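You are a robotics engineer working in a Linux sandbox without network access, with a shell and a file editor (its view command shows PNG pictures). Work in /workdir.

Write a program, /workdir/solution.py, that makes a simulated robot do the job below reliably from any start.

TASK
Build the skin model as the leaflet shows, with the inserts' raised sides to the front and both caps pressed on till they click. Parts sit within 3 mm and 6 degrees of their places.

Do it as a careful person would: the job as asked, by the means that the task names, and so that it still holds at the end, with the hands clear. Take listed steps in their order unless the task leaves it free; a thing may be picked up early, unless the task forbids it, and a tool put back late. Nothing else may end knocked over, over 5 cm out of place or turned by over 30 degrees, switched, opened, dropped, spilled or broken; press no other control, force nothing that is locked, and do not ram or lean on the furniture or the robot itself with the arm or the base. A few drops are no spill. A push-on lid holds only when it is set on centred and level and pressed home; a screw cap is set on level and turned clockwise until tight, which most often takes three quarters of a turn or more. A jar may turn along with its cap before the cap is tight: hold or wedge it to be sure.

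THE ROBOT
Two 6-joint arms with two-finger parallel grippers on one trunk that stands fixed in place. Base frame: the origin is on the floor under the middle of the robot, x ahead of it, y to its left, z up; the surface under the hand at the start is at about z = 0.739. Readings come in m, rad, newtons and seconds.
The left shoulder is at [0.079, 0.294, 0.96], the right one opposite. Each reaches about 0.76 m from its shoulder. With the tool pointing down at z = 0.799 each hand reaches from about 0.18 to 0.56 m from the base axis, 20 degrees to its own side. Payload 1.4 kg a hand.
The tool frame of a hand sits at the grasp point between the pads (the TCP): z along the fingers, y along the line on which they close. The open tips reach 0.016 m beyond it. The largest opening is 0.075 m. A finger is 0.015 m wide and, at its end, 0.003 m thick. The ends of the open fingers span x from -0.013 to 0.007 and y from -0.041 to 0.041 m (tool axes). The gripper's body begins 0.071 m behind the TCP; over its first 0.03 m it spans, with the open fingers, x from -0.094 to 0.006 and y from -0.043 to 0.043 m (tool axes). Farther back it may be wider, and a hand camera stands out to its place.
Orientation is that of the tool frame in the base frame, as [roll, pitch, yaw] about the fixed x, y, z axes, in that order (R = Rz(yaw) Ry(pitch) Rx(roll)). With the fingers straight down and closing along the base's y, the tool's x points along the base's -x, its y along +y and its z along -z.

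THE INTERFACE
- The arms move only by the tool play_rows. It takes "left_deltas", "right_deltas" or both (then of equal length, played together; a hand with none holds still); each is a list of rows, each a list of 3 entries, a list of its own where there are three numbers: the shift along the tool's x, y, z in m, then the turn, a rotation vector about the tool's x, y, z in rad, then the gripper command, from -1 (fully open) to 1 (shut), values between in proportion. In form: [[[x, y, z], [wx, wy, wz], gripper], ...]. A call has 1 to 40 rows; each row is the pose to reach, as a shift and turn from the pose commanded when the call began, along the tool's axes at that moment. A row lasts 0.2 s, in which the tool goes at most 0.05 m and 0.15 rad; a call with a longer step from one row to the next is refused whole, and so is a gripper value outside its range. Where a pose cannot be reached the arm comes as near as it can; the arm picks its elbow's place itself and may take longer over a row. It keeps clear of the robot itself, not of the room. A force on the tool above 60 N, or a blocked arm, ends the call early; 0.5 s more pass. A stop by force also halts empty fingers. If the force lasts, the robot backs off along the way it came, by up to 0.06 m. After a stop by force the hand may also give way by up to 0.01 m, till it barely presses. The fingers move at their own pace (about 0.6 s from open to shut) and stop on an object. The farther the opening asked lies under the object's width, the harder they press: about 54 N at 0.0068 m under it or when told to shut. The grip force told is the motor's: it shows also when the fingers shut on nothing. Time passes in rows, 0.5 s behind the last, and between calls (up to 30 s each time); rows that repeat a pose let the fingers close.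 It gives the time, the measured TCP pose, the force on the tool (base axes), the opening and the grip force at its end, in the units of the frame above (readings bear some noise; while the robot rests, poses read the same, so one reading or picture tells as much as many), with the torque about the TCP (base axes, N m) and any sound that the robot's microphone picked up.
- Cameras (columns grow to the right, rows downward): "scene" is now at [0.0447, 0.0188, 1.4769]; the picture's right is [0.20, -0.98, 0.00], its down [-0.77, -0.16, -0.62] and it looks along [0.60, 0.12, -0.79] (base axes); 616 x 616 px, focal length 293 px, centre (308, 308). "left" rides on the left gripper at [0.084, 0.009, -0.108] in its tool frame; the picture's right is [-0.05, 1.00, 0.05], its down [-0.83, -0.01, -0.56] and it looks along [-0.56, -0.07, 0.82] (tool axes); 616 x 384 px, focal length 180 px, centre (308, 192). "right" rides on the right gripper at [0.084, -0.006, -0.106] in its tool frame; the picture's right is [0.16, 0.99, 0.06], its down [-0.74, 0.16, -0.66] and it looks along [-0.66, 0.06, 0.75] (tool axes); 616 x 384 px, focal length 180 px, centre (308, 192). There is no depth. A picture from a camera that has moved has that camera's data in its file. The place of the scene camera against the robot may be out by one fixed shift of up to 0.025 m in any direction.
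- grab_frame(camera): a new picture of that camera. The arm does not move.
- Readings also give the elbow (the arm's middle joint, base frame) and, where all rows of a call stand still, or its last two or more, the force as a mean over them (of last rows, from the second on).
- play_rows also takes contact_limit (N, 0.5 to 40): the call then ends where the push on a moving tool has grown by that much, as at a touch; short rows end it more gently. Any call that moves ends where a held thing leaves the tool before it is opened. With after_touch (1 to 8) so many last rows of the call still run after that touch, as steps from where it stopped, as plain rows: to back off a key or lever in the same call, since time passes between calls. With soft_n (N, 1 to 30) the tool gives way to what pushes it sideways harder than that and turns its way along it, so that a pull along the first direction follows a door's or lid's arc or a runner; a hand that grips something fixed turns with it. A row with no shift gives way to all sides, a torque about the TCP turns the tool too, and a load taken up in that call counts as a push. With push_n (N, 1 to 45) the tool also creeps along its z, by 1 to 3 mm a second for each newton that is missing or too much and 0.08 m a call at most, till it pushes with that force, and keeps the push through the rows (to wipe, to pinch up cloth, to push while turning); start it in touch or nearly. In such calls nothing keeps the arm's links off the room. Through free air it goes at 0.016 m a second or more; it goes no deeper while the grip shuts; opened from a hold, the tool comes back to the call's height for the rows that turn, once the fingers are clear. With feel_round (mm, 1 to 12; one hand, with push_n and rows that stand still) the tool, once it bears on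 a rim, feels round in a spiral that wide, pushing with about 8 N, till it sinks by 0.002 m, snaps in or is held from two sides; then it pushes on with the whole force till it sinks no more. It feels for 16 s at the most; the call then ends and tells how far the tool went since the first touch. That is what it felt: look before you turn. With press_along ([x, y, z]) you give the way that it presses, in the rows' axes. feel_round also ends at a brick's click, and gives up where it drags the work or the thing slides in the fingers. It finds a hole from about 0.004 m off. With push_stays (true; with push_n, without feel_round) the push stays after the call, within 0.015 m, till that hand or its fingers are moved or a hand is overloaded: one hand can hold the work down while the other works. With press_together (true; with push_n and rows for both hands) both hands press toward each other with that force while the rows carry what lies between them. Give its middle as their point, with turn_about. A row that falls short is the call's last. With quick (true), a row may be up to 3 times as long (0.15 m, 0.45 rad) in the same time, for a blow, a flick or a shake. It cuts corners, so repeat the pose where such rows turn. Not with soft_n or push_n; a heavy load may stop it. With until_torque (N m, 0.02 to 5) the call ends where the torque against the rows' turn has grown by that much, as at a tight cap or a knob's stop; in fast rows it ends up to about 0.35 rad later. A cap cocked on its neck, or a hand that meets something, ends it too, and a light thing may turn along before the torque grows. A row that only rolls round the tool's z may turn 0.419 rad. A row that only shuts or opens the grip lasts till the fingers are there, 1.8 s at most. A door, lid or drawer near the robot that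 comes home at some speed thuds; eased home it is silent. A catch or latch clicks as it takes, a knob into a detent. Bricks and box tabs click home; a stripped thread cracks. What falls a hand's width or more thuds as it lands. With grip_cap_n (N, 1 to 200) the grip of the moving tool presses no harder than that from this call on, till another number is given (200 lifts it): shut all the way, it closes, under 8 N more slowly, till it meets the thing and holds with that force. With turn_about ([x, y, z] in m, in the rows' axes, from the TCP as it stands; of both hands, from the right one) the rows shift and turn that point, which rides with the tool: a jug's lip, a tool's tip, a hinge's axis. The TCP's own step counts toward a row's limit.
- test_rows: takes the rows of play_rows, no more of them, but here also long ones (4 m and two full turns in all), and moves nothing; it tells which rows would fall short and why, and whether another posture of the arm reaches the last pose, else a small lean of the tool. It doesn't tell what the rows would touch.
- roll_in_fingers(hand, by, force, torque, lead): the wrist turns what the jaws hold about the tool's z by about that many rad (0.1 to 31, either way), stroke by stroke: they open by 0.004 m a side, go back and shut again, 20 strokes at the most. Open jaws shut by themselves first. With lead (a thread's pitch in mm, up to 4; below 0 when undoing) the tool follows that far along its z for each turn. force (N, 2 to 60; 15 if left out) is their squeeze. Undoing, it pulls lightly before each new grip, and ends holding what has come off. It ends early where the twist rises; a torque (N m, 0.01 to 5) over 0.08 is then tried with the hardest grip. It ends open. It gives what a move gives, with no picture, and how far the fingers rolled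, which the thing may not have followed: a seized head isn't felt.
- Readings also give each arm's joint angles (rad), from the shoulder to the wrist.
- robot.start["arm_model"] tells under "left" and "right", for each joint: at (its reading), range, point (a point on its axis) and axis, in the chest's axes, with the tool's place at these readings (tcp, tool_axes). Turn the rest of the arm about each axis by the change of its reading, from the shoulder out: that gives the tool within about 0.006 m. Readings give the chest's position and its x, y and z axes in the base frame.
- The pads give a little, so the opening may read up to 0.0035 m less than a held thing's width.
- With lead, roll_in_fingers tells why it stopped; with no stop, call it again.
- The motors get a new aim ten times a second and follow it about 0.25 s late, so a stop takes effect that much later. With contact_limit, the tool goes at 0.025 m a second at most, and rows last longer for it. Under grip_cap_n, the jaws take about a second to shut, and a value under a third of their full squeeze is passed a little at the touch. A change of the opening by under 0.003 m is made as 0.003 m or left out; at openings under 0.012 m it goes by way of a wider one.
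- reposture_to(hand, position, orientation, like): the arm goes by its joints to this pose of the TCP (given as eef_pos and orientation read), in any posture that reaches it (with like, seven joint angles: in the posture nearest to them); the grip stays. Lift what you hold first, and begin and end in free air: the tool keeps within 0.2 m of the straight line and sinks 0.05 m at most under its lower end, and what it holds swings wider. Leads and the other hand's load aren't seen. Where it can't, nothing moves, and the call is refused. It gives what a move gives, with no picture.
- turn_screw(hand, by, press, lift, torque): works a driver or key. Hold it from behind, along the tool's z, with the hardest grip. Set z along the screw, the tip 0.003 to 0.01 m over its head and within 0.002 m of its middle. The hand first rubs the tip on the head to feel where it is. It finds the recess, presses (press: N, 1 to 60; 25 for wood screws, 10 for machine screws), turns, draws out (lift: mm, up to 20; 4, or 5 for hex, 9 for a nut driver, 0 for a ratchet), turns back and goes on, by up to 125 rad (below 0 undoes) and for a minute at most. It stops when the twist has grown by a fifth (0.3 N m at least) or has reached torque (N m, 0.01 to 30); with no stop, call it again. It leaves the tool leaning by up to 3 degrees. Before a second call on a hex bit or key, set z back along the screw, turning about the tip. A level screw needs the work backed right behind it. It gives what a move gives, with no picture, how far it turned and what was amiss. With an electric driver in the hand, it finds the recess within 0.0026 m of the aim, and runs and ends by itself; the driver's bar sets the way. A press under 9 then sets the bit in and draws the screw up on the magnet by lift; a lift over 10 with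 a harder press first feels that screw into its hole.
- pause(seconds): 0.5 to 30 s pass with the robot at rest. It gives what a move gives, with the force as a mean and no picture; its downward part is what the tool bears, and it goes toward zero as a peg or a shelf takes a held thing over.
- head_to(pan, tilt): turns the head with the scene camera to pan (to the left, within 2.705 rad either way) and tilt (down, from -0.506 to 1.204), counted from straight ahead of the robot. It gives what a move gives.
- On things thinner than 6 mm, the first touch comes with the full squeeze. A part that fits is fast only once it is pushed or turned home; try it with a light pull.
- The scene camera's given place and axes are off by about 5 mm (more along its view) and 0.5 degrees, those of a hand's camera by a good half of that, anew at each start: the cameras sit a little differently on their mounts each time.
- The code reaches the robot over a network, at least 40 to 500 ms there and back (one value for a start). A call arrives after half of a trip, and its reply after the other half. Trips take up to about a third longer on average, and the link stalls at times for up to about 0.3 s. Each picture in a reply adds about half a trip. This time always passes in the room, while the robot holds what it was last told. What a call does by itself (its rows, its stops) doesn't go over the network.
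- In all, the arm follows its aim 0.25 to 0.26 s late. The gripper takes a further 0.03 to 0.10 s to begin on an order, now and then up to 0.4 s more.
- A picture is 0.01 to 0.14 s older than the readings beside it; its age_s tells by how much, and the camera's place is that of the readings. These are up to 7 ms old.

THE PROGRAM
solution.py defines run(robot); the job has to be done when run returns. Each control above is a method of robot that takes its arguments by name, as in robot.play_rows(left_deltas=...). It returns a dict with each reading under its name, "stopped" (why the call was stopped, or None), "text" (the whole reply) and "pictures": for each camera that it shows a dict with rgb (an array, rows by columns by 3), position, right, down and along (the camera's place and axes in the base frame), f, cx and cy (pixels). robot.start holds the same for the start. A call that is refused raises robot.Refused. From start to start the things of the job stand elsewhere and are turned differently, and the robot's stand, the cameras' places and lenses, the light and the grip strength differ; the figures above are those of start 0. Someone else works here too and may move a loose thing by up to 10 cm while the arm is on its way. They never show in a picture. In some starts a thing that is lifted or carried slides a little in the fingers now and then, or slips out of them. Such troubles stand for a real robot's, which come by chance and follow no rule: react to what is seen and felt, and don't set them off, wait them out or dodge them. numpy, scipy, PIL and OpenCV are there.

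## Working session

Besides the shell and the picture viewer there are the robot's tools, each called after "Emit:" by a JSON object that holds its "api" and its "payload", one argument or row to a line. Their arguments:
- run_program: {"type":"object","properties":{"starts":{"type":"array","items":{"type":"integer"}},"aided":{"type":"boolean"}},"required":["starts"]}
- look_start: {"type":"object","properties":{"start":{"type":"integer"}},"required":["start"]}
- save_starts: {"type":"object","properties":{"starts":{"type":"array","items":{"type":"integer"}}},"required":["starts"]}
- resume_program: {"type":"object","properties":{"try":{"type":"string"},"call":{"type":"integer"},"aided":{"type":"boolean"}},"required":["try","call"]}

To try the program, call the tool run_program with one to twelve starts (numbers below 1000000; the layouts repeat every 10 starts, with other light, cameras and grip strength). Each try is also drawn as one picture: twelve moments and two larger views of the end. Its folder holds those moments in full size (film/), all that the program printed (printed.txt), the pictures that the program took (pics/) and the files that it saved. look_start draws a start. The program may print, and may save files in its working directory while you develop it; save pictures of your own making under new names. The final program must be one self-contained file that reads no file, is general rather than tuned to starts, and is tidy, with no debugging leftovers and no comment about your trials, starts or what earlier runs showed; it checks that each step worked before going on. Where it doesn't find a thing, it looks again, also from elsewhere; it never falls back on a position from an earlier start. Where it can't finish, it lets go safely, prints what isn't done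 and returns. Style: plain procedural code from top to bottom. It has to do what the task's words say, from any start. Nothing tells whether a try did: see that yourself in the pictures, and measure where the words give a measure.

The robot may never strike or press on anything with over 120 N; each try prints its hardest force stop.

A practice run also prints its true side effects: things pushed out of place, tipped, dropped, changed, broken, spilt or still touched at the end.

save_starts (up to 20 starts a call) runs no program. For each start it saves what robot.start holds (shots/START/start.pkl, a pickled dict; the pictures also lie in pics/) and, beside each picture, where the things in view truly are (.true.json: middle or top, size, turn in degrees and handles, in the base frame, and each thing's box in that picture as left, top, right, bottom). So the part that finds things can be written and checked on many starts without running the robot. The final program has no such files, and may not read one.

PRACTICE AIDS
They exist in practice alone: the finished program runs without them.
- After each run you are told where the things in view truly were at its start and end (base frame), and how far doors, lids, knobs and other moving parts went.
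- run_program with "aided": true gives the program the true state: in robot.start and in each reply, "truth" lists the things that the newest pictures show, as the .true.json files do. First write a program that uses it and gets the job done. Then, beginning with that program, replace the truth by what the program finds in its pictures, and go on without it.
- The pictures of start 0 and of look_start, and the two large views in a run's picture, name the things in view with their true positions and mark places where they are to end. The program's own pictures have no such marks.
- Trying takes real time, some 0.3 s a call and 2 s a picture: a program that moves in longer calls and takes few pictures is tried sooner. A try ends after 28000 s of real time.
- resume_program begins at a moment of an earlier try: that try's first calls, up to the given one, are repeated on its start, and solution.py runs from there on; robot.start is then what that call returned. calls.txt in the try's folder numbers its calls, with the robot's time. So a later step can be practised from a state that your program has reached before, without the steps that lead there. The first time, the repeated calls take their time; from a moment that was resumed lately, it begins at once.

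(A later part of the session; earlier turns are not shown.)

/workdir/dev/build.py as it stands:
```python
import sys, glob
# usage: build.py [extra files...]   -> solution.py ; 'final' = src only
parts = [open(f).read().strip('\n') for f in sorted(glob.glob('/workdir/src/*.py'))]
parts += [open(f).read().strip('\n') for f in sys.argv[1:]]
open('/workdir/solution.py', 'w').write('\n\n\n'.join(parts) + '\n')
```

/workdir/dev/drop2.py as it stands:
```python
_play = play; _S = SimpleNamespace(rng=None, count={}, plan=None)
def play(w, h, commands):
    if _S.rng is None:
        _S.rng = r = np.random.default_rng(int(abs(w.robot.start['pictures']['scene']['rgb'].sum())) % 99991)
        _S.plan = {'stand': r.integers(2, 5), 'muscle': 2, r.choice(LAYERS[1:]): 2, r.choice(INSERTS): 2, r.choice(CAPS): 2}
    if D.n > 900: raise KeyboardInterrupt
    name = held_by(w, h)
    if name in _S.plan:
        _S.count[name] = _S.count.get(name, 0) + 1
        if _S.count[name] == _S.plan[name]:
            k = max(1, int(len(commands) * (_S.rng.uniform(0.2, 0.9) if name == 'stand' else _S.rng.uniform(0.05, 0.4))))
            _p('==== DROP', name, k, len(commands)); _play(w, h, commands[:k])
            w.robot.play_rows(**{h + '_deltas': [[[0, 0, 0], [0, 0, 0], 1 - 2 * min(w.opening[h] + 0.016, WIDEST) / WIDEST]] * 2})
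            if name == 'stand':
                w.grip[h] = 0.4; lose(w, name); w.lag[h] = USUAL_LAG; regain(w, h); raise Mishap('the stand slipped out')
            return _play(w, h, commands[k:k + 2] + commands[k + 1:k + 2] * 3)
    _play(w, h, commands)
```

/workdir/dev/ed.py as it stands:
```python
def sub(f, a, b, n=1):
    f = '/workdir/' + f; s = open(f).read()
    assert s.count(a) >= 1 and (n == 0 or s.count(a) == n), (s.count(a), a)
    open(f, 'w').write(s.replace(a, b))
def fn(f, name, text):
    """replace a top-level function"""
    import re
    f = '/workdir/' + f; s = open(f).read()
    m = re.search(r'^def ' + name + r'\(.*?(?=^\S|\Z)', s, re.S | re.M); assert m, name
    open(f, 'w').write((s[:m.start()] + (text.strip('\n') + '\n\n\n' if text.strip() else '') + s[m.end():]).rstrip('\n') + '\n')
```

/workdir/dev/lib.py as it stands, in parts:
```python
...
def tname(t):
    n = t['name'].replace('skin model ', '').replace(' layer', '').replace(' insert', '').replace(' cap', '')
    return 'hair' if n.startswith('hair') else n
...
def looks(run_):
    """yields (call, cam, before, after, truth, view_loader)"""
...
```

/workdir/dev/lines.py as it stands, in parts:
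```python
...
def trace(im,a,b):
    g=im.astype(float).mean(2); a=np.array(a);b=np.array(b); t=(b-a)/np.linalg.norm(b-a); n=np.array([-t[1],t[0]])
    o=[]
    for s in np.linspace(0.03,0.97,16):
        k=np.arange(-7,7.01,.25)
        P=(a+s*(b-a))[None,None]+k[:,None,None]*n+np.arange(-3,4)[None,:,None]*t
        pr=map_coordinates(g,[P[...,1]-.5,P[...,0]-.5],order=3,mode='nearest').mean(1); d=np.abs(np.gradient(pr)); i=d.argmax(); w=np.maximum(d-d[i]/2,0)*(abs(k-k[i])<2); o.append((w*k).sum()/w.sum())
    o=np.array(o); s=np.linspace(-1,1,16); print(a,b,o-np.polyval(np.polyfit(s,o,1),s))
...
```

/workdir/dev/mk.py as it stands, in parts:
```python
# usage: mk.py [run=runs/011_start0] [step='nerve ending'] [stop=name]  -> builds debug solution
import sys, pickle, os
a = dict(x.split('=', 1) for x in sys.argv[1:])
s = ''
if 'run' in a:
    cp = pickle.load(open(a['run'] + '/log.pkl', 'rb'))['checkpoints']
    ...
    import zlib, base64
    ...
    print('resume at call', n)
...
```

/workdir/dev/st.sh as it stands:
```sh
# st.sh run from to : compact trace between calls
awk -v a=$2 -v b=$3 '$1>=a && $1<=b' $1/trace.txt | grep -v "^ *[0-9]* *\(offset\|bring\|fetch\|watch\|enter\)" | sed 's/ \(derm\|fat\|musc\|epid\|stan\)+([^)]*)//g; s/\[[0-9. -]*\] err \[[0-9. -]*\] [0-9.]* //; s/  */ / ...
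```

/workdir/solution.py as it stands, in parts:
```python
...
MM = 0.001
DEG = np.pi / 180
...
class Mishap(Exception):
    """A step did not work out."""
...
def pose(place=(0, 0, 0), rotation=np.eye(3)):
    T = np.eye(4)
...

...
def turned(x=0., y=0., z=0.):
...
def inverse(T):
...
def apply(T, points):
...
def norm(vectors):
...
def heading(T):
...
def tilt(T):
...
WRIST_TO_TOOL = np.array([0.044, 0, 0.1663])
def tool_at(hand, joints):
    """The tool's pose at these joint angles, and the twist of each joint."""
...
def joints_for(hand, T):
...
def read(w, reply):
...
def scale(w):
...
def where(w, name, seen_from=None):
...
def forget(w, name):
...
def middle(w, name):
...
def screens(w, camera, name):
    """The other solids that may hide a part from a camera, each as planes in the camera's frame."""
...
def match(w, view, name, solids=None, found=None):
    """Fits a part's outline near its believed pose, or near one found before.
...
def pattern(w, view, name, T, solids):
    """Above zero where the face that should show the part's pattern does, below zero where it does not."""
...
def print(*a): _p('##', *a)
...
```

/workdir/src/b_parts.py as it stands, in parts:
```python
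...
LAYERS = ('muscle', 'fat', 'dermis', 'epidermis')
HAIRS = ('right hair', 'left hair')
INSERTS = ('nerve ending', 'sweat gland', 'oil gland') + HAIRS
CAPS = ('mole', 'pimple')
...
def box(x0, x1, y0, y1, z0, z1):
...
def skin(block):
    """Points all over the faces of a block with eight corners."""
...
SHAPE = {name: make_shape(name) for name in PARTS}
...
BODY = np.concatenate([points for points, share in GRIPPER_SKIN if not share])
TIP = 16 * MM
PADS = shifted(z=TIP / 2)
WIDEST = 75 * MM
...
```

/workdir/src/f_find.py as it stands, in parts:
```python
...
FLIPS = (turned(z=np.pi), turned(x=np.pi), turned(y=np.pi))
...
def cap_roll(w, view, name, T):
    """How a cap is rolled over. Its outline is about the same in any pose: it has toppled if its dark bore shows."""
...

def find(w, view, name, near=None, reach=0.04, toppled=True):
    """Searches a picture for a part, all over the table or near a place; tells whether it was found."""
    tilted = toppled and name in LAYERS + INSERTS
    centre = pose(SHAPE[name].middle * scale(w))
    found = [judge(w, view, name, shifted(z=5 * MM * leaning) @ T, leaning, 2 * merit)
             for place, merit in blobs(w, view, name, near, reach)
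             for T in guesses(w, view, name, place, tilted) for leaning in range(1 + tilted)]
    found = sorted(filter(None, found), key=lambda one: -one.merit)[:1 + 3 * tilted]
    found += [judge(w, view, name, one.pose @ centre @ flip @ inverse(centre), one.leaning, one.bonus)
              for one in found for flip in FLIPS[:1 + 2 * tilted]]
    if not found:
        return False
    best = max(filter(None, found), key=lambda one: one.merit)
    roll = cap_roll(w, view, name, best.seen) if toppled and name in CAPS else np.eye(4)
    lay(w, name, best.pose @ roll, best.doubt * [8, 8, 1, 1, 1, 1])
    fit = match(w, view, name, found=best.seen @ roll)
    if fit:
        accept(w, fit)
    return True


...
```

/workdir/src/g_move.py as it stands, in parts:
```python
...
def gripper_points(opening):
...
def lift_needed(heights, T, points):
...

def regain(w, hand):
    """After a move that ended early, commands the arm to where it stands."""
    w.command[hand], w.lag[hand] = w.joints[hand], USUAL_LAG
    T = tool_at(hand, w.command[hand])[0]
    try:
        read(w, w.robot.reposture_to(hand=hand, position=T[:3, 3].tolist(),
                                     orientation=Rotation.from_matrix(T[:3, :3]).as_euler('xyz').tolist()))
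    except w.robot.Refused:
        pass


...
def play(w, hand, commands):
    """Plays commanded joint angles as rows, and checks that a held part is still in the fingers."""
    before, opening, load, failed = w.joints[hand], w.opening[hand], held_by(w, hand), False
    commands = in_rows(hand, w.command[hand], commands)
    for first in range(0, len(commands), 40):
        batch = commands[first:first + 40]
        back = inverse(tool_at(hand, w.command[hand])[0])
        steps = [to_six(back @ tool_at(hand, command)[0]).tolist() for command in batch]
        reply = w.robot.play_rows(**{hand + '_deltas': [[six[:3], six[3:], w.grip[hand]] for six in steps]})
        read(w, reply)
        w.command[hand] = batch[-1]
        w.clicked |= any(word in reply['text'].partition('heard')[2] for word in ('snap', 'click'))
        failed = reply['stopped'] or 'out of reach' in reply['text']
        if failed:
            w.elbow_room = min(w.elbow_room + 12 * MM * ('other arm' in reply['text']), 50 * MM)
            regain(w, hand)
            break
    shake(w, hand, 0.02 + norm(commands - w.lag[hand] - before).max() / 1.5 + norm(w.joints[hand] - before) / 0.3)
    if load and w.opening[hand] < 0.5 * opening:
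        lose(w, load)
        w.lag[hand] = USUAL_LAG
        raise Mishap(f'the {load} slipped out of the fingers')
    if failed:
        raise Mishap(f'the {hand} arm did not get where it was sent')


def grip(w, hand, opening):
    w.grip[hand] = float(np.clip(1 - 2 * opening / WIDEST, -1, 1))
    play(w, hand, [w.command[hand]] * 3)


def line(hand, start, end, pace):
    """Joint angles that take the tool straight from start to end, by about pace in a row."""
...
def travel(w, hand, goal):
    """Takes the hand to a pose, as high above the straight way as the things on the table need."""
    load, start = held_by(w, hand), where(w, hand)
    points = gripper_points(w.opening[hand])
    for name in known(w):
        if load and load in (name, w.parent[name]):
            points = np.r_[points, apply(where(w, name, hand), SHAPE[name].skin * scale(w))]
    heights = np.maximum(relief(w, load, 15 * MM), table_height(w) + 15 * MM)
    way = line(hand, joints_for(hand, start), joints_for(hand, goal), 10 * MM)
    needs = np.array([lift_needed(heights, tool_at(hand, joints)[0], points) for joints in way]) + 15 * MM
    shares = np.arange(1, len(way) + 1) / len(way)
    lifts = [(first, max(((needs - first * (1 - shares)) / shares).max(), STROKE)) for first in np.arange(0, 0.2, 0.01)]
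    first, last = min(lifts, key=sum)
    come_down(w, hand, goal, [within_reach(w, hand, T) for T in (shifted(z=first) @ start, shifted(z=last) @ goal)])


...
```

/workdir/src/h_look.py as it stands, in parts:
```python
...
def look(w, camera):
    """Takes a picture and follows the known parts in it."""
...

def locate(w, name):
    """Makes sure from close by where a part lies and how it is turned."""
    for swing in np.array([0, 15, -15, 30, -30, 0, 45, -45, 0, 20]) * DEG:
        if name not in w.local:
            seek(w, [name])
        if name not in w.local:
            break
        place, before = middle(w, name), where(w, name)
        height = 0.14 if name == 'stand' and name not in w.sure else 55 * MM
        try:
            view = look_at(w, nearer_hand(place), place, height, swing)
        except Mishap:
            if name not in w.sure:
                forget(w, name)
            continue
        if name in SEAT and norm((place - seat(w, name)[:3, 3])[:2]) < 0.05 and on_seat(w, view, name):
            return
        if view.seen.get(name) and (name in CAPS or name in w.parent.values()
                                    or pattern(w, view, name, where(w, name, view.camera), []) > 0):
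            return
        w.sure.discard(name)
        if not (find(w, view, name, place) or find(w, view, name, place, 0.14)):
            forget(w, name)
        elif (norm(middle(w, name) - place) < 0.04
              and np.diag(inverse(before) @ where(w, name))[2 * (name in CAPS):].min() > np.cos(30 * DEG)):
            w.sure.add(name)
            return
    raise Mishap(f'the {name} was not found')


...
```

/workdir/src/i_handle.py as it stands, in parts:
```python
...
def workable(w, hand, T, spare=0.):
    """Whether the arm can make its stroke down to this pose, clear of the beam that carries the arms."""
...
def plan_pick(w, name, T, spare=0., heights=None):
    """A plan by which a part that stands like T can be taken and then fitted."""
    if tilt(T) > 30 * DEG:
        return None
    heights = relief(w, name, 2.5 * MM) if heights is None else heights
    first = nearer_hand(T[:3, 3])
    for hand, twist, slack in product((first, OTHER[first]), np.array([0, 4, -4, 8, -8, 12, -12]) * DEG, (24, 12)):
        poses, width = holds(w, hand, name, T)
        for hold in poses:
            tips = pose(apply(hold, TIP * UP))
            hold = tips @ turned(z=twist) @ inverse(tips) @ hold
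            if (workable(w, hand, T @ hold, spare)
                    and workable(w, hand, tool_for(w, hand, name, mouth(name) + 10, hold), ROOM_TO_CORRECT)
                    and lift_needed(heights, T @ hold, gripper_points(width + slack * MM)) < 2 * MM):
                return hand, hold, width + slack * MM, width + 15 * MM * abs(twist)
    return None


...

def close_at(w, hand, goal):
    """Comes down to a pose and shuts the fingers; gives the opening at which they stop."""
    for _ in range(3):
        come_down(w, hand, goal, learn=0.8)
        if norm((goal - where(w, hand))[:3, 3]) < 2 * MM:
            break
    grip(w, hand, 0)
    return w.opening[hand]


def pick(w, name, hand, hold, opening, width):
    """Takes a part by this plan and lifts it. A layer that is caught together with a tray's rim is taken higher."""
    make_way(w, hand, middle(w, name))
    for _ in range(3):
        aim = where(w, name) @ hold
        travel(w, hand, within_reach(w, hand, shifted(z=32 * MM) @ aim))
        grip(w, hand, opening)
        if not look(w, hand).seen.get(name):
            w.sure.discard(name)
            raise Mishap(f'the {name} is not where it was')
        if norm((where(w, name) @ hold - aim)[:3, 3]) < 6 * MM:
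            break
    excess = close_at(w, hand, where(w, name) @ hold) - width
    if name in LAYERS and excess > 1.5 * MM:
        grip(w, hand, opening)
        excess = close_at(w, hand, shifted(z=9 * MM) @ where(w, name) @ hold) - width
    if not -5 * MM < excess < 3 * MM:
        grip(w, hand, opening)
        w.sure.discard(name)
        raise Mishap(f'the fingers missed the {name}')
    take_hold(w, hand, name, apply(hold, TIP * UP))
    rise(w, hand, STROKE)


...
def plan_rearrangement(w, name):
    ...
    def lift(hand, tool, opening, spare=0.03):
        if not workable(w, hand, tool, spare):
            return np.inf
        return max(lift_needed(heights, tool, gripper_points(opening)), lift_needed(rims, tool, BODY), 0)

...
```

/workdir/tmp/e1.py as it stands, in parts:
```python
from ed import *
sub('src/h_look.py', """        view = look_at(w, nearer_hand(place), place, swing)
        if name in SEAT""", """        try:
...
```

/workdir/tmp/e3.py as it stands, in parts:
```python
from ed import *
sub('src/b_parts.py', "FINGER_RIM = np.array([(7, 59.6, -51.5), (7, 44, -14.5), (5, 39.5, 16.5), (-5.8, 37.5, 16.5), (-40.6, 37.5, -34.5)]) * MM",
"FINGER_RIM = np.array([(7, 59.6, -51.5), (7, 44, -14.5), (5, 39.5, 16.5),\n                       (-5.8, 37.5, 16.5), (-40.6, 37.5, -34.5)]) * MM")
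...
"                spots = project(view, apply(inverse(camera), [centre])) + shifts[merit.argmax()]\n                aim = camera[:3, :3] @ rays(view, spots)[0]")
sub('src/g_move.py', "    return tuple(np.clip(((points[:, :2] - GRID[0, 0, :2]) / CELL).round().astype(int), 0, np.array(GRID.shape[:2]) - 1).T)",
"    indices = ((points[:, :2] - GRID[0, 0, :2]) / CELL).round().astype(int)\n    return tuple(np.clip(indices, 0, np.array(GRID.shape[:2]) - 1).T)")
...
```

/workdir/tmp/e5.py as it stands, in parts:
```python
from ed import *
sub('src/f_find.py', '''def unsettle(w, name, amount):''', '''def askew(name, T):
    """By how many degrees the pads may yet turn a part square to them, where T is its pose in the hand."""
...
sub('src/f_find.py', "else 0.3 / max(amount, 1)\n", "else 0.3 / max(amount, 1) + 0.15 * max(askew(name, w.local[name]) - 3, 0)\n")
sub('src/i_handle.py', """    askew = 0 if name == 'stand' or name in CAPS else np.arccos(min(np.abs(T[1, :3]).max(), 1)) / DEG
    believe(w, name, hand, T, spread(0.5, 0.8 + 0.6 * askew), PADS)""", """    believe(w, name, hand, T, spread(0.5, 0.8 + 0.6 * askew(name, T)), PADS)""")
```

```bash
cd /workdir && cat > /tmp/p2.py <<'EOF'
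from ed import *
sub('src/b_parts.py', "TIP = 16 * MM\n", "# The wrist's housing, from the wrist's middle: x along its link, z along the axis of the hand's sideways swing.\nWRIST = skin(box(-105, 32, -35, 35, -30, 95) * MM)\nTIP = 16 * MM\n")
sub('src/g_move.py', "def regain(w, hand):", '''def wrist_lift(heights, hand, T):
    """How far a hand with its tool in this pose has to rise for the wrist's housing to be clear."""
    swing, *bends = joints_for(hand, T)[:4]
    return lift_needed(heights, pose(apply(T, -WRIST_TO_TOOL)) @ turned(z=swing) @ turned(y=sum(bends)), WRIST)


def regain(w, hand):''')
sub('src/g_move.py', '''    way = line(hand, joints_for(hand, start), joints_for(hand, goal), 10 * MM)
    needs = np.array([lift_needed(heights, tool_at(hand, joints)[0], points) for joints in way]) + 15 * MM
''', '''    way = [tool_at(hand, joints)[0] for joints in line(hand, joints_for(hand, start), joints_for(hand, goal), 10 * MM)]
    needs = np.array([max(lift_needed(heights, T, points), wrist_lift(heights, hand, T)) for T in way]) + 15 * MM
''')
sub('src/g_move.py', "failed = reply['stopped'] or 'out of reach' in reply['text']", "failed = reply['stopped'] or 'out of reach' in reply['text'] or 'leant on' in reply['text']")
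sub('src/i_handle.py', '''                    and lift_needed(heights, T @ hold, gripper_points(width + slack * MM)) < 2 * MM):
''', '''                    and lift_needed(heights, T @ hold, gripper_points(width + slack * MM)) < 2 * MM
                    and wrist_lift(heights, hand, T @ hold) < 0):
''')
sub('src/i_handle.py', "        if not workable(w, hand, tool, spare):\n", "        if not workable(w, hand, tool, spare) or wrist_lift(rims, hand, tool) > 0:\n")
sub('src/i_handle.py', '''        grip(w, hand, opening)
        if not look(w, hand).seen.get(name):
            w.sure.discard(name)
            raise Mishap(f'the {name} is not where it was')
''', '''        grip(w, hand, opening)
        check_place(w, hand, name)
''')
sub('src/i_handle.py', '''    if not look(w, hand).seen.get(name):
        w.sure.discard(name)
        raise Mishap(f'the {name} is not where it was')
''', '''    check_place(w, hand, name)
''')
sub('src/i_handle.py', "def close_at(w, hand, goal):", '''def check_place(w, hand, name):
    """A last look at a part before the fingers come down to it."""
    view = look(w, hand)
    if not view.seen.get(name) or (name in INSERTS and right_way_round(w, view, name) < -0.5):
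        w.sure.discard(name)
        raise Mishap(f'the {name} does not lie as expected')


def close_at(w, hand, goal):''')
sub('src/h_look.py', "def locate(w, name):", '''def right_way_round(w, view, name):
    """Up to 1 where a part's pattern shows it to be turned as believed, down to -1 where it shows otherwise."""
    return pattern(w, view, name, where(w, name, view.camera), [])


def locate(w, name):''')
sub('src/h_look.py', '''        if view.seen.get(name) and (name in CAPS or name in w.parent.values()
                                    or pattern(w, view, name, where(w, name, view.camera), []) > 0):
''', '''        if view.seen.get(name) and (name in CAPS or name in w.parent.values() or right_way_round(w, view, name) > 0):
''')
sub('src/h_look.py', '''            forget(w, name)
        elif (norm(middle(w, name) - place) < 0.04
              and np.diag(inverse(before) @ where(w, name))[2 * (name in CAPS):].min() > np.cos(30 * DEG)):
''', '''            forget(w, name)
            continue
        as_before = np.diag(inverse(before) @ where(w, name))[2 * (name in CAPS):].min() > np.cos(30 * DEG)
        plain_to_see = name in INSERTS and name not in HAIRS and right_way_round(w, view, name) > 0.9
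        if norm(middle(w, name) - place) < 0.04 and (as_before or plain_to_see):
''')
EOF
./py /tmp/p2.py && ./py dev/build.py && awk 'length > 120' solution.py; ./py -c "import solution" && ./py - <<'EOF'
s = open('/workdir/dev/drop2.py').read()
s = s.replace("{'stand': r.integers(2, 5), 'muscle': 2, r.choice(LAYERS[1:]): 2, r.choice(INSERTS): 2, r.choice(CAPS): 2}", "{'muscle': 2, r.choice(LAYERS[1:3]): 2, r.choice(INSERTS[:3]): 2}").replace("uniform(0.05, 0.4)", "uniform(0.1, 0.95)")
open('/workdir/dev/drop3.py', 'w').write(s)
EOF
./py dev/mk.py extra=dev/drop2.py stop='right hair'
```

```text
(no output)
```

Emit:
{"api": "run_program", "payload": {
  "starts": [81,84,90,92,96],
  "aided": true
}}

```text
start 81: the program ran to its end; ended at 541 s after 253 calls; force stops 0; side effects: none; picture: runs/030_start81/film.png
truly, at the start (base frame, m): skin model stand middle [0.557, 0.004, 0.81], turned -101.0 degrees; muscle layer middle [0.49, 0.319, 0.759], turned -86.0 degrees; fat layer middle [0.573, 0.323, 0.765], turned -88.0 degrees; dermis layer middle [0.656, 0.327, 0.771], turned -87.0 degrees; epidermis layer middle [0.633, -0.25, 0.757], turned -92.0 degrees; hair follicle insert middle [0.55, -0.17, 0.79], turned -87.0 degrees; oil gland insert middle [0.471, -0.328, 0.769], turned -94.0 degrees; sweat gland insert middle [0.472, -0.222, 0.769], turned -93.0 degrees; hair follicle insert middle [0.549, -0.329, 0.79], turned -91.0 degrees; nerve ending insert middle [0.471, -0.276, 0.769], turned -92.0 degrees; mole cap middle [0.55, -0.222, 0.758], turned -90.0 degrees; pimple cap middle [0.549, -0.276, 0.758], turned -90.0 degrees; blue plug middle [0.428, -0.502, 0.753], turned 82.0 degrees; blue plug middle [0.429, -0.476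, 0.753], turned 84.0 degrees; yellow plug middle [0.453, -0.519, 0.753], turned -71.0 degrees; yellow plug middle [0.455, -0.461, 0.753], turned 84.0 degrees
truly, at the end (base frame, m): skin model stand middle [0.34, 0.017, 0.81], turned -91.0 degrees; muscle layer middle [0.34, 0.017, 0.774], turned -91.0 degrees; fat layer middle [0.341, 0.017, 0.797], turned -91.0 degrees; dermis layer middle [0.34, 0.018, 0.831], turned -91.0 degrees; epidermis layer middle [0.629, -0.248, 0.757], turned -92.0 degrees; hair follicle insert middle [0.547, -0.167, 0.79], turned -88.0 degrees; oil gland insert middle [0.325, 0.046, 0.833], turned -92.0 degrees; sweat gland insert middle [0.324, 0.018, 0.833], turned -93.0 degrees; hair follicle insert middle [0.545, -0.326, 0.79], turned -92.0 degrees; nerve ending insert middle [0.324, -0.039, 0.833], turned -91.0 degrees; mole cap middle [0.546, -0.22, 0.758], turned -91.0 degrees; pimple cap middle [0.546, -0.274, 0.758], turned -91.0 degrees; layer tray middle [0.573, 0.323, 0.753], turned -87.0 degrees; insert tray middle [0.546, -0.247, 0.753], turned -91.0 degrees
truly, parts that move: ring light dimmer dial turns from 0 (shut) to 180 (open) degrees: 180 at the start, 180 to 180 on the way, 180 at the end
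MB 380 cpu 27 looks 77 ['20 stand slipped out.', '55 muscle slipped out of the fingers.', '123 dermis slipped out of the fingers.', '208 oil gland slipped out of the fingers']

start 84: the program ran to its end; ended at 639 s after 258 calls; force stops 0; side effects: none; picture: runs/030_start84/film.png
truly, at the start (base frame, m): skin model stand middle [0.414, 0.107, 0.811], turned -65.0 degrees; muscle layer middle [0.388, 0.42, 0.759], turned -93.0 degrees; fat layer middle [0.471, 0.414, 0.765], turned -95.0 degrees; dermis layer middle [0.554, 0.409, 0.771], turned -93.0 degrees; epidermis layer middle [0.604, -0.148, 0.757], turned -78.0 degrees; hair follicle insert middle [0.506, -0.093, 0.79], turned -73.0 degrees; oil gland insert middle [0.465, -0.26, 0.769], turned -80.0 degrees; sweat gland insert middle [0.441, -0.161, 0.769], turned -80.0 degrees; hair follicle insert middle [0.541, -0.242, 0.79], turned -78.0 degrees; nerve ending insert middle [0.453, -0.211, 0.769], turned -79.0 degrees; mole cap middle [0.517, -0.143, 0.758], turned -77.0 degrees; pimple cap middle [0.529, -0.193, 0.758], turned -77.0 degrees; blue plug middle [0.446, -0.425, 0.753], turned 88.0 degrees; blue plug middle [0.443, -0.399, 0.753], turned 57.0 degrees; yellow plug middle [0.473, -0.438, 0.753], turned -55.0 degrees; yellow plug middle [0.466, -0.38, 0.753], turned 90.0 degrees
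truly, at the end (base frame, m): skin model stand middle [0.326, 0.07, 0.811], turned -91.0 degrees; muscle layer middle [0.326, 0.071, 0.775], turned -90.0 degrees; fat layer middle [0.326, 0.07, 0.798], turned -90.0 degrees; dermis layer middle [0.326, 0.069, 0.833], turned -90.0 degrees; epidermis layer middle [0.604, -0.148, 0.757], turned -78.0 degrees; hair follicle insert middle [0.506, -0.093, 0.79], turned -73.0 degrees; oil gland insert middle [0.31, 0.098, 0.835], turned -89.0 degrees; sweat gland insert middle [0.311, 0.069, 0.835], turned -89.0 degrees; hair follicle insert middle [0.541, -0.242, 0.79], turned -78.0 degrees; nerve ending insert middle [0.311, 0.01, 0.835], turned -89.0 degrees; mole cap middle [0.517, -0.143, 0.758], turned -77.0 degrees; pimple cap middle [0.529, -0.193, 0.758], turned -77.0 degrees; layer tray middle [0.471, 0.414, 0.752], turned -94.0 degrees; insert tray middle [0.523, -0.168, 0.752], turned -77.0 degrees
MB 364 cpu 28 looks 80 ['22 stand slipped out.', '57 muscle slipped out of the fingers.', '178 sweat gland slipped out of the finge', '208 sweat gland does not lie as expected']

start 90: the program ran to its end; ended at 633 s after 253 calls; force stops 0; side effects: none; picture: runs/030_start90/film.png
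truly, at the start (base frame, m): skin model stand middle [0.517, 0.113, 0.803], turned -83.0 degrees; muscle layer middle [0.471, 0.369, 0.752], turned -90.0 degrees; fat layer middle [0.555, 0.368, 0.757], turned -92.0 degrees; dermis layer middle [0.639, 0.367, 0.763], turned -90.0 degrees; epidermis layer middle [0.625, -0.178, 0.75], turned -91.0 degrees; hair follicle insert middle [0.54, -0.104, 0.782], turned -86.0 degrees; oil gland insert middle [0.462, -0.254, 0.761], turned -93.0 degrees; sweat gland insert middle [0.461, -0.154, 0.761], turned -93.0 degrees; hair follicle insert middle [0.541, -0.253, 0.782], turned -91.0 degrees; nerve ending insert middle [0.461, -0.204, 0.761], turned -92.0 degrees; mole cap middle [0.54, -0.153, 0.751], turned -90.0 degrees; pimple cap middle [0.541, -0.204, 0.751], turned -90.0 degrees; blue plug middle [0.421, -0.414, 0.745], turned 82.0 degrees; blue plug middle [0.421, -0.388, 0.745], turned 83.0 degrees; yellow plug middle [0.445, -0.431, 0.745], turned -71.0 degrees; yellow plug middle [0.447, -0.373, 0.745], turned 84.0 degrees
truly, at the end (base frame, m): 
MB 372 cpu 30 looks 78 ['21 stand slipped out.', '57 muscle slipped out of the fingers.', '154 nerve ending slipped out of the fing', '181 nerve ending does not lie as expecte', '187 nerve ending does not lie as expecte', '193 nerve ending does not lie as expecte', '199 nerve ending does not lie as expecte', '205 nerve ending does not lie as expecte']

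start 92: the program ran to its end; ended at 514 s after 235 calls; force stops 0; side effects: none; picture: runs/030_start92/film.png
truly, at the start (base frame, m): skin model stand middle [0.472, 0.072, 0.798], turned -103.0 degrees; muscle layer middle [0.465, 0.352, 0.748], turned -82.0 degrees; fat layer middle [0.548, 0.361, 0.753], turned -84.0 degrees; dermis layer middle [0.631, 0.371, 0.759], turned -83.0 degrees; epidermis layer middle [0.592, -0.225, 0.746], turned -97.0 degrees; hair follicle insert middle [0.516, -0.142, 0.778], turned -92.0 degrees; oil gland insert middle [0.423, -0.283, 0.757], turned -99.0 degrees; sweat gland insert middle [0.433, -0.183, 0.757], turned -99.0 degrees; hair follicle insert middle [0.501, -0.291, 0.778], turned -97.0 degrees; nerve ending insert middle [0.428, -0.233, 0.757], turned -98.0 degrees; mole cap middle [0.511, -0.191, 0.747], turned -96.0 degrees; pimple cap middle [0.506, -0.241, 0.747], turned -96.0 degrees; blue plug middle [0.392, -0.446, 0.742], turned 82.0 degrees; blue plug middle [0.393, -0.42, 0.742], turned 83.0 degrees; yellow plug middle [0.416, -0.464, 0.742], turned -73.0 degrees; yellow plug middle [0.419, -0.406, 0.742], turned 84.0 degrees
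truly, at the end (base frame, m): skin model stand middle [0.329, 0.055, 0.798], turned -91.0 degrees; muscle layer middle [0.33, 0.056, 0.763], turned -91.0 degrees; fat layer middle [0.33, 0.056, 0.785], turned -91.0 degrees; dermis layer middle [0.329, 0.056, 0.82], turned -91.0 degrees; epidermis layer middle [0.592, -0.225, 0.746], turned -97.0 degrees; hair follicle insert middle [0.516, -0.142, 0.778], turned -92.0 degrees; oil gland insert middle [0.314, 0.084, 0.821], turned -91.0 degrees; sweat gland insert middle [0.314, 0.057, 0.821], turned -91.0 degrees; hair follicle insert middle [0.501, -0.291, 0.778], turned -97.0 degrees; nerve ending insert middle [0.312, 0.0, 0.821], turned -91.0 degrees; mole cap middle [0.511, -0.191, 0.747], turned -96.0 degrees; pimple cap middle [0.506, -0.241, 0.747], turned -96.0 degrees; layer tray middle [0.547, 0.361, 0.741], turned -83.0 degrees; insert tray middle [0.509, -0.216, 0.741], turned -96.0 degrees
MB 377 cpu 23 looks 77 ['22 stand slipped out.', '57 muscle slipped out of the fingers.']

start 96: the program ran to its end; ended at 654 s after 257 calls; force stops 0; side effects: none; picture: runs/030_start96/film.png
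truly, at the start (base frame, m): skin model stand middle [0.468, 0.135, 0.803], turned -82.0 degrees; muscle layer middle [0.425, 0.409, 0.754], turned -80.0 degrees; fat layer middle [0.506, 0.422, 0.759], turned -82.0 degrees; dermis layer middle [0.587, 0.436, 0.765], turned -80.0 degrees; epidermis layer middle [0.619, -0.151, 0.752], turned -88.0 degrees; hair follicle insert middle [0.531, -0.077, 0.783], turned -83.0 degrees; oil gland insert middle [0.464, -0.24, 0.763], turned -90.0 degrees; sweat gland insert middle [0.457, -0.134, 0.763], turned -89.0 degrees; hair follicle insert middle [0.542, -0.235, 0.783], turned -87.0 degrees; nerve ending insert middle [0.461, -0.188, 0.763], turned -88.0 degrees; mole cap middle [0.535, -0.129, 0.753], turned -86.0 degrees; pimple cap middle [0.538, -0.183, 0.753], turned -86.0 degrees; blue plug middle [0.457, -0.401, 0.748], turned 89.0 degrees; blue plug middle [0.454, -0.375, 0.748], turned 91.0 degrees; yellow plug middle [0.483, -0.415, 0.748], turned -65.0 degrees; yellow plug middle [0.478, -0.357, 0.748], turned 92.0 degrees
truly, at the end (base frame, m): skin model stand middle [0.329, 0.017, 0.803], turned -91.0 degrees; muscle layer middle [0.33, 0.017, 0.768], turned -91.0 degrees; fat layer middle [0.329, 0.017, 0.791], turned -91.0 degrees; dermis layer middle [0.328, 0.016, 0.824], turned -91.0 degrees; epidermis layer middle [0.619, -0.151, 0.752], turned -88.0 degrees; hair follicle insert middle [0.531, -0.077, 0.783], turned -83.0 degrees; oil gland insert middle [0.314, 0.044, 0.826], turned -91.0 degrees; sweat gland insert middle [0.313, 0.016, 0.826], turned -88.0 degrees; hair follicle insert middle [0.542, -0.235, 0.783], turned -87.0 degrees; nerve ending insert middle [0.313, -0.039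, 0.826], turned -91.0 degrees; mole cap middle [0.535, -0.129, 0.753], turned -86.0 degrees; pimple cap middle [0.538, -0.183, 0.753], turned -86.0 degrees; layer tray middle [0.509, 0.423, 0.747], turned -80.0 degrees; insert tray middle [0.537, -0.156, 0.747], turned -86.0 degrees; orange plug middle [0.549, -0.302, 0.748], turned 92.0 degrees; green plug middle [0.525, -0.321, 0.748], turned -81.0 degrees
MB 380 cpu 26 looks 81 ['22 stand slipped out.', '59 muscle slipped out of the fingers.', '135 dermis slipped out of the fingers.']
```

```bash
cd /workdir; grep -c hardest runs/030*/trace.txt; sh dev/st.sh runs/030_start90 150 188 | grep -v "down\|grip"; sh dev/st.sh runs/030_start84 176 222 | grep -v "down\|grip\|move"
```

```text
runs/030_start81/trace.txt:0
runs/030_start84/trace.txt:0
runs/030_start90/trace.txt:0
runs/030_start92/trace.txt:0
runs/030_start96/trace.txt:0
 151 ==== DROP nerve ending 6 22
 154 ## Trying again: the nerve ending slipped out of the fingers.
 154 locate nerve ending
 157 look r
 157 find nerve ending True [ 386. -148. 752.] -91 112 ([0.392, -0.148, 0.752], -89.0, 112)
 159 look r
 159 find nerve ending True [ 386. -148. 752.] 91 72 ([0.392, -0.148, 0.752], -89.0, 112)
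 161 look r
 161 find nerve ending True [ 385. -148. 752.] 90 73 ([0.392, -0.148, 0.752], -89.0, 112)
 161 plan_rearrangement nerve ending
 161 pick nerve ending right
 164 look r nerv+(0.96 0.97 1.6 x2 n88)
 167 move r F [ 9. 2. -1.] 
 167 put right nerve ending
 170 look r nerv+(1.00 0.95 0.5 x2 n51)
 172 move r F [-1. -0. 3.] 
 173 move r F [ 1. -1. 5.] 
 173 let_go right
 175 move r F [-1. -0. -1.] 
 175 locate nerve ending
 178 look r
 178 find nerve ending True [ 280. -181. 761.] -149 0
 178 pick nerve ending right
 181 look r nerv+(0.98 0.79 1.9 x2 n88)
 181 ## Trying again: the nerve ending does not lie as expected.
 181 locate nerve ending
 184 look r
 184 find nerve ending True [ 280. -181. 761.] -148 0
 184 pick nerve ending right
 187 look r nerv+(0.98 0.79 2.2 x2 n88)
 187 ## Trying again: the nerve ending does not lie as expected.
 187 locate nerve ending
 178 ## Trying again: the sweat gland slipped out of the fingers.
 178 locate sweat gland
 181 look r
 181 find sweat gland False ([0.301, -0.099, 0.753], -52.0, 90)
 181 find sweat gland False ([0.301, -0.099, 0.753], -52.0, 90)
 181 seek
 181 park left
 182 park right
 184 look s
 184 find sweat gland True [295. -98. 759.] -52 90 ([0.301, -0.099, 0.753], -52.0, 90)
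 186 look r
 186 find sweat gland True [295. -99. 757.] -52 90 ([0.301, -0.099, 0.753], -52.0, 90)
 186 plan_rearrangement sweat gland
 186 pick sweat gland left
 186 park right
 191 look l swea+(0.98 0.97 4.9 x2 n134)
 194 put left sweat gland
 197 look l swea+(0.94 0.93 0.5 x2 n75)
 200 let_go left
 202 locate sweat gland
 205 look l
 205 find sweat gland True [285. 243. 763.] -149 8 ([0.288, 0.243, 0.765], -151.0, 0)
 205 pick sweat gland left
 208 look l swea-(0.56 0.75 3.6 x4 n130)
 208 ## Trying again: the sweat gland does not lie as expected.
 208 locate sweat gland
 211 look l
 211 find sweat gland True [281. 243. 768.] -151 0 ([0.288, 0.243, 0.765], -151.0, 0)
 211 pick sweat gland left
 214 look l swea+(0.97 0.93 1.2 x2 n125)
 217 fit_in left sweat gland
 220 line_up left sweat gland
 221 look l swea+(0.95 0.53 1.0 x2 n84)
 222 look r swea+(0.95 0.99 1.2 x2 n55)
```

```bash
cd /workdir && cat > /tmp/p3.py <<'EOF'
from ed import *
sub('src/b_parts.py', "INSERTS = ('nerve ending', 'sweat gland', 'oil gland') + HAIRS", "HAIRLESS = ('nerve ending', 'sweat gland', 'oil gland')\nINSERTS = HAIRLESS + HAIRS")
sub('src/f_find.py', "INSERTS[:3]", "HAIRLESS")
sub('src/f_find.py', "def find(w, view, name", '''def insert_roll(w, view, name, T):
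    """Which way round a hairless insert is. Its outline does not tell: it is as its pattern shows, else as believed."""
    centre, back = pose(SHAPE[name].middle * scale(w)), inverse(where(w, name, view.camera))
    solids = screens(w, view.camera, name)
    return max((centre @ flip @ inverse(centre) for flip in (np.eye(4),) + FLIPS),
               key=lambda roll: pattern(w, view, name, T @ roll, solids) + 0.06 * np.trace(back @ T @ roll))


def find(w, view, name''')
sub('src/f_find.py', '''    roll = cap_roll(w, view, name, best.seen) if toppled and name in CAPS else np.eye(4)
''', '''    roll = np.eye(4)
    if name in CAPS and toppled:
        roll = cap_roll(w, view, name, best.seen)
    elif name in HAIRLESS and name in w.local:
        roll = insert_roll(w, view, name, best.seen)
''')
fn('src/i_handle.py', 'check_place', '''def check_place(w, hand, name):
    """A last look at a part before the fingers come down to it."""
    view = look(w, hand)
    if not view.seen.get(name):
        w.sure.discard(name)
        raise Mishap(f'the {name} is not where it was')
    if name in INSERTS and right_way_round(w, view, name) < -0.5:
        find(w, view, name, middle(w, name))
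        raise Mishap(f'the {name} is another way round')
''')
sub('src/h_look.py', '''            forget(w, name)
            continue
        as_before = np.diag(inverse(before) @ where(w, name))[2 * (name in CAPS):].min() > np.cos(30 * DEG)
        plain_to_see = name in INSERTS and name not in HAIRS and right_way_round(w, view, name) > 0.9
        if norm(middle(w, name) - place) < 0.04 and (as_before or plain_to_see):
''', '''            forget(w, name)
        elif (norm(middle(w, name) - place) < 0.04
              and np.diag(inverse(before) @ where(w, name))[2 * (name in CAPS):].min() > np.cos(30 * DEG)):
''')
EOF
./py /tmp/p3.py && ./py dev/build.py && awk 'length > 120' solution.py; cat > /tmp/q.py <<'EOF'
import sys, re; sys.path.insert(0,'/workdir/dev')
from lib import *
def chain(run_, name, calls):
    prev = None
    for n, cam, b, w, truth, load in looks(run_):
        if n in calls:
            v = load(); w.cov = b.cov; w.sure.discard(name)
            if prev is not None: w.local[name] = prev
            ok = find(w, v, name, middle(w, name)); prev = w.local[name]
            print(n, ok, round(heading(where(w, name)) / DEG), round(tilt(where(w, name)) / DEG), round(float(right_way_round(w, v, name)), 2), [(t['yaw'], t['tilt']) for t in truth if tname(t) == name])
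if sys.argv[1] == 'chain':
    chain('runs/030_start90', 'nerve ending', (157, 159, 161)); chain('runs/030_start90', 'nerve ending', (178, 181, 184))
    chain('runs/029_start84', 'oil gland', (246, 248, 250, 252)); chain('runs/029_start81', 'oil gland', (291, 293, 295)); chain('runs/029_start81', 'oil gland', (215, 217))
else:
    vals = []
    for run_ in sorted(sum([glob.glob(p) for p in sys.argv[1:]], [])):
        at = {}; cur = None
        for l in open(run_ + '/trace.txt'):
            m = re.match(r'\s*(\d+)\s+(\w+) (.*)', l)
            if not m: continue
            if m[2] == 'locate': cur = m[3].strip()
            elif m[2] == 'look' and cur: at[int(m[1])] = cur; cur = None
        for n, cam, b, w, truth, load in looks(run_):
            name = at.get(n)
            if name in HAIRLESS and w.parent.get(name) == 'table':
                v = load(); w.cov = b.cov; w.sure.discard(name); h0 = heading(where(w, name))
                ok = find(w, v, name, middle(w, name))
                vals.append((round(float(right_way_round(w, v, name)), 2), ok, name, run_[5:], n, round(h0 / DEG), round(heading(where(w, name)) / DEG), round(tilt(where(w, name)) / DEG)))
    print(len(vals), *sorted(vals)[:5], 'odd:', *[v for v in vals if abs(v[6] + 90) > 30 or v[7] > 12], sep='\n')
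EOF
(./py /tmp/q.py chain > /tmp/o1 2>&1; ./py /tmp/q.py 'runs/022*' >> /tmp/o1 2>&1) & ./py /tmp/q.py 'runs/026*' 'runs/025*' > /tmp/o2 2>&1; wait; cat /tmp/o1 /tmp/o2
```

```text
157 True -91 112 0.0 [(-89.0, 112)]
159 True -90 110 0.0 [(-89.0, 112)]
161 True -89 152 0.0 [(-89.0, 112)]
178 True -149 0 0.0 []
181 True 33 180 0.99 []
184 True 32 180 0.0 []
246 True 89 180 0.96 []
248 True 90 180 0.0 []
250 True 89 180 0.97 []
252 True 90 180 0.0 []
291 True 148 90 0.0 [(-88.0, 90)]
293 True 35 90 0.0 [(-88.0, 90)]
295 True -117 90 0.0 [(-88.0, 90)]
215 True -91 90 0.0 [(-18.0, 90)]
217 True -50 90 0.0 [(-18.0, 90)]
31
(0.63, True, 'oil gland', '022_start45', 200, -110, -101, 0)
(0.69, True, 'oil gland', '022_start47', 180, -95, -94, 0)
(0.78, True, 'oil gland', '022_start42', 203, -105, -98, 0)
(0.81, True, 'sweat gland', '022_start47', 156, -100, -94, 0)
(0.84, True, 'oil gland', '022_start43', 169, -79, -93, 0)
odd:
66
(0.69, True, 'oil gland', '026_start60675', 170, -107, -102, 0)
(0.83, True, 'oil gland', '026_start512348', 196, -96, -95, 0)
(0.86, True, 'oil gland', '026_start777076', 190, -92, -88, 0)
(0.87, True, 'oil gland', '025_start67', 164, -97, -95, 0)
(0.88, True, 'oil gland', '025_start62', 176, -100, -97, 0)
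odd:
```

```bash
cd /workdir && cat > /tmp/q2.py <<'EOF'
import sys; sys.path.insert(0,'/workdir/dev')
import lib
from lib import *
_ir = lib.insert_roll
def ir(w, view, name, T):
    r = _ir(w, view, name, T); C = where(w, view.camera)
    print('   best', round(tilt(C @ T) / DEG), '->', round(tilt(C @ T @ r) / DEG)); return r
lib.insert_roll = ir
_acc = lib.accept
def acc(w, fit):
    print('   laid', round(tilt(where(w, fit.frame)) / DEG), 'fit', round(tilt(where(w, fit.camera) @ fit.pose) / DEG), round(fit.support, 2), round(fit.surprise, 1), fit.change.round(3)); _acc(w, fit)
lib.accept = acc
prev = None; name = 'nerve ending'
for n, cam, b, w, truth, load in looks('runs/030_start90'):
    if n in (157, 159, 161):
        v = load(); w.cov = b.cov; w.sure.discard(name)
        if prev is not None: w.local[name] = prev
        ok = find(w, v, name, middle(w, name)); prev = w.local[name]
        print(n, ok, round(heading(where(w, name)) / DEG), round(tilt(where(w, name)) / DEG))
EOF
./py /tmp/q2.py
```

```text
   best 68 -> 112
   laid 112 fit 112 0.95 0.1 [-0.    0.    0.    0.01  0.    0.    0.    0.01]
157 True -91 112
   best 71 -> 109
   laid 109 fit 110 0.81 0.2 [-0.    0.   -0.    0.    0.01  0.01 -0.   -0.01]
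159 True -90 110
   best 25 -> 155
   laid 155 fit 152 0.76 0.5 [ 0.   -0.    0.   -0.06 -0.   -0.02  0.    0.01]
161 True -89 152
```

```bash
cd /workdir && cp -r src bak/src_031 && ./py dev/mk.py extra=dev/drop3.py stop='right hair'
```

```text
(no output)
```

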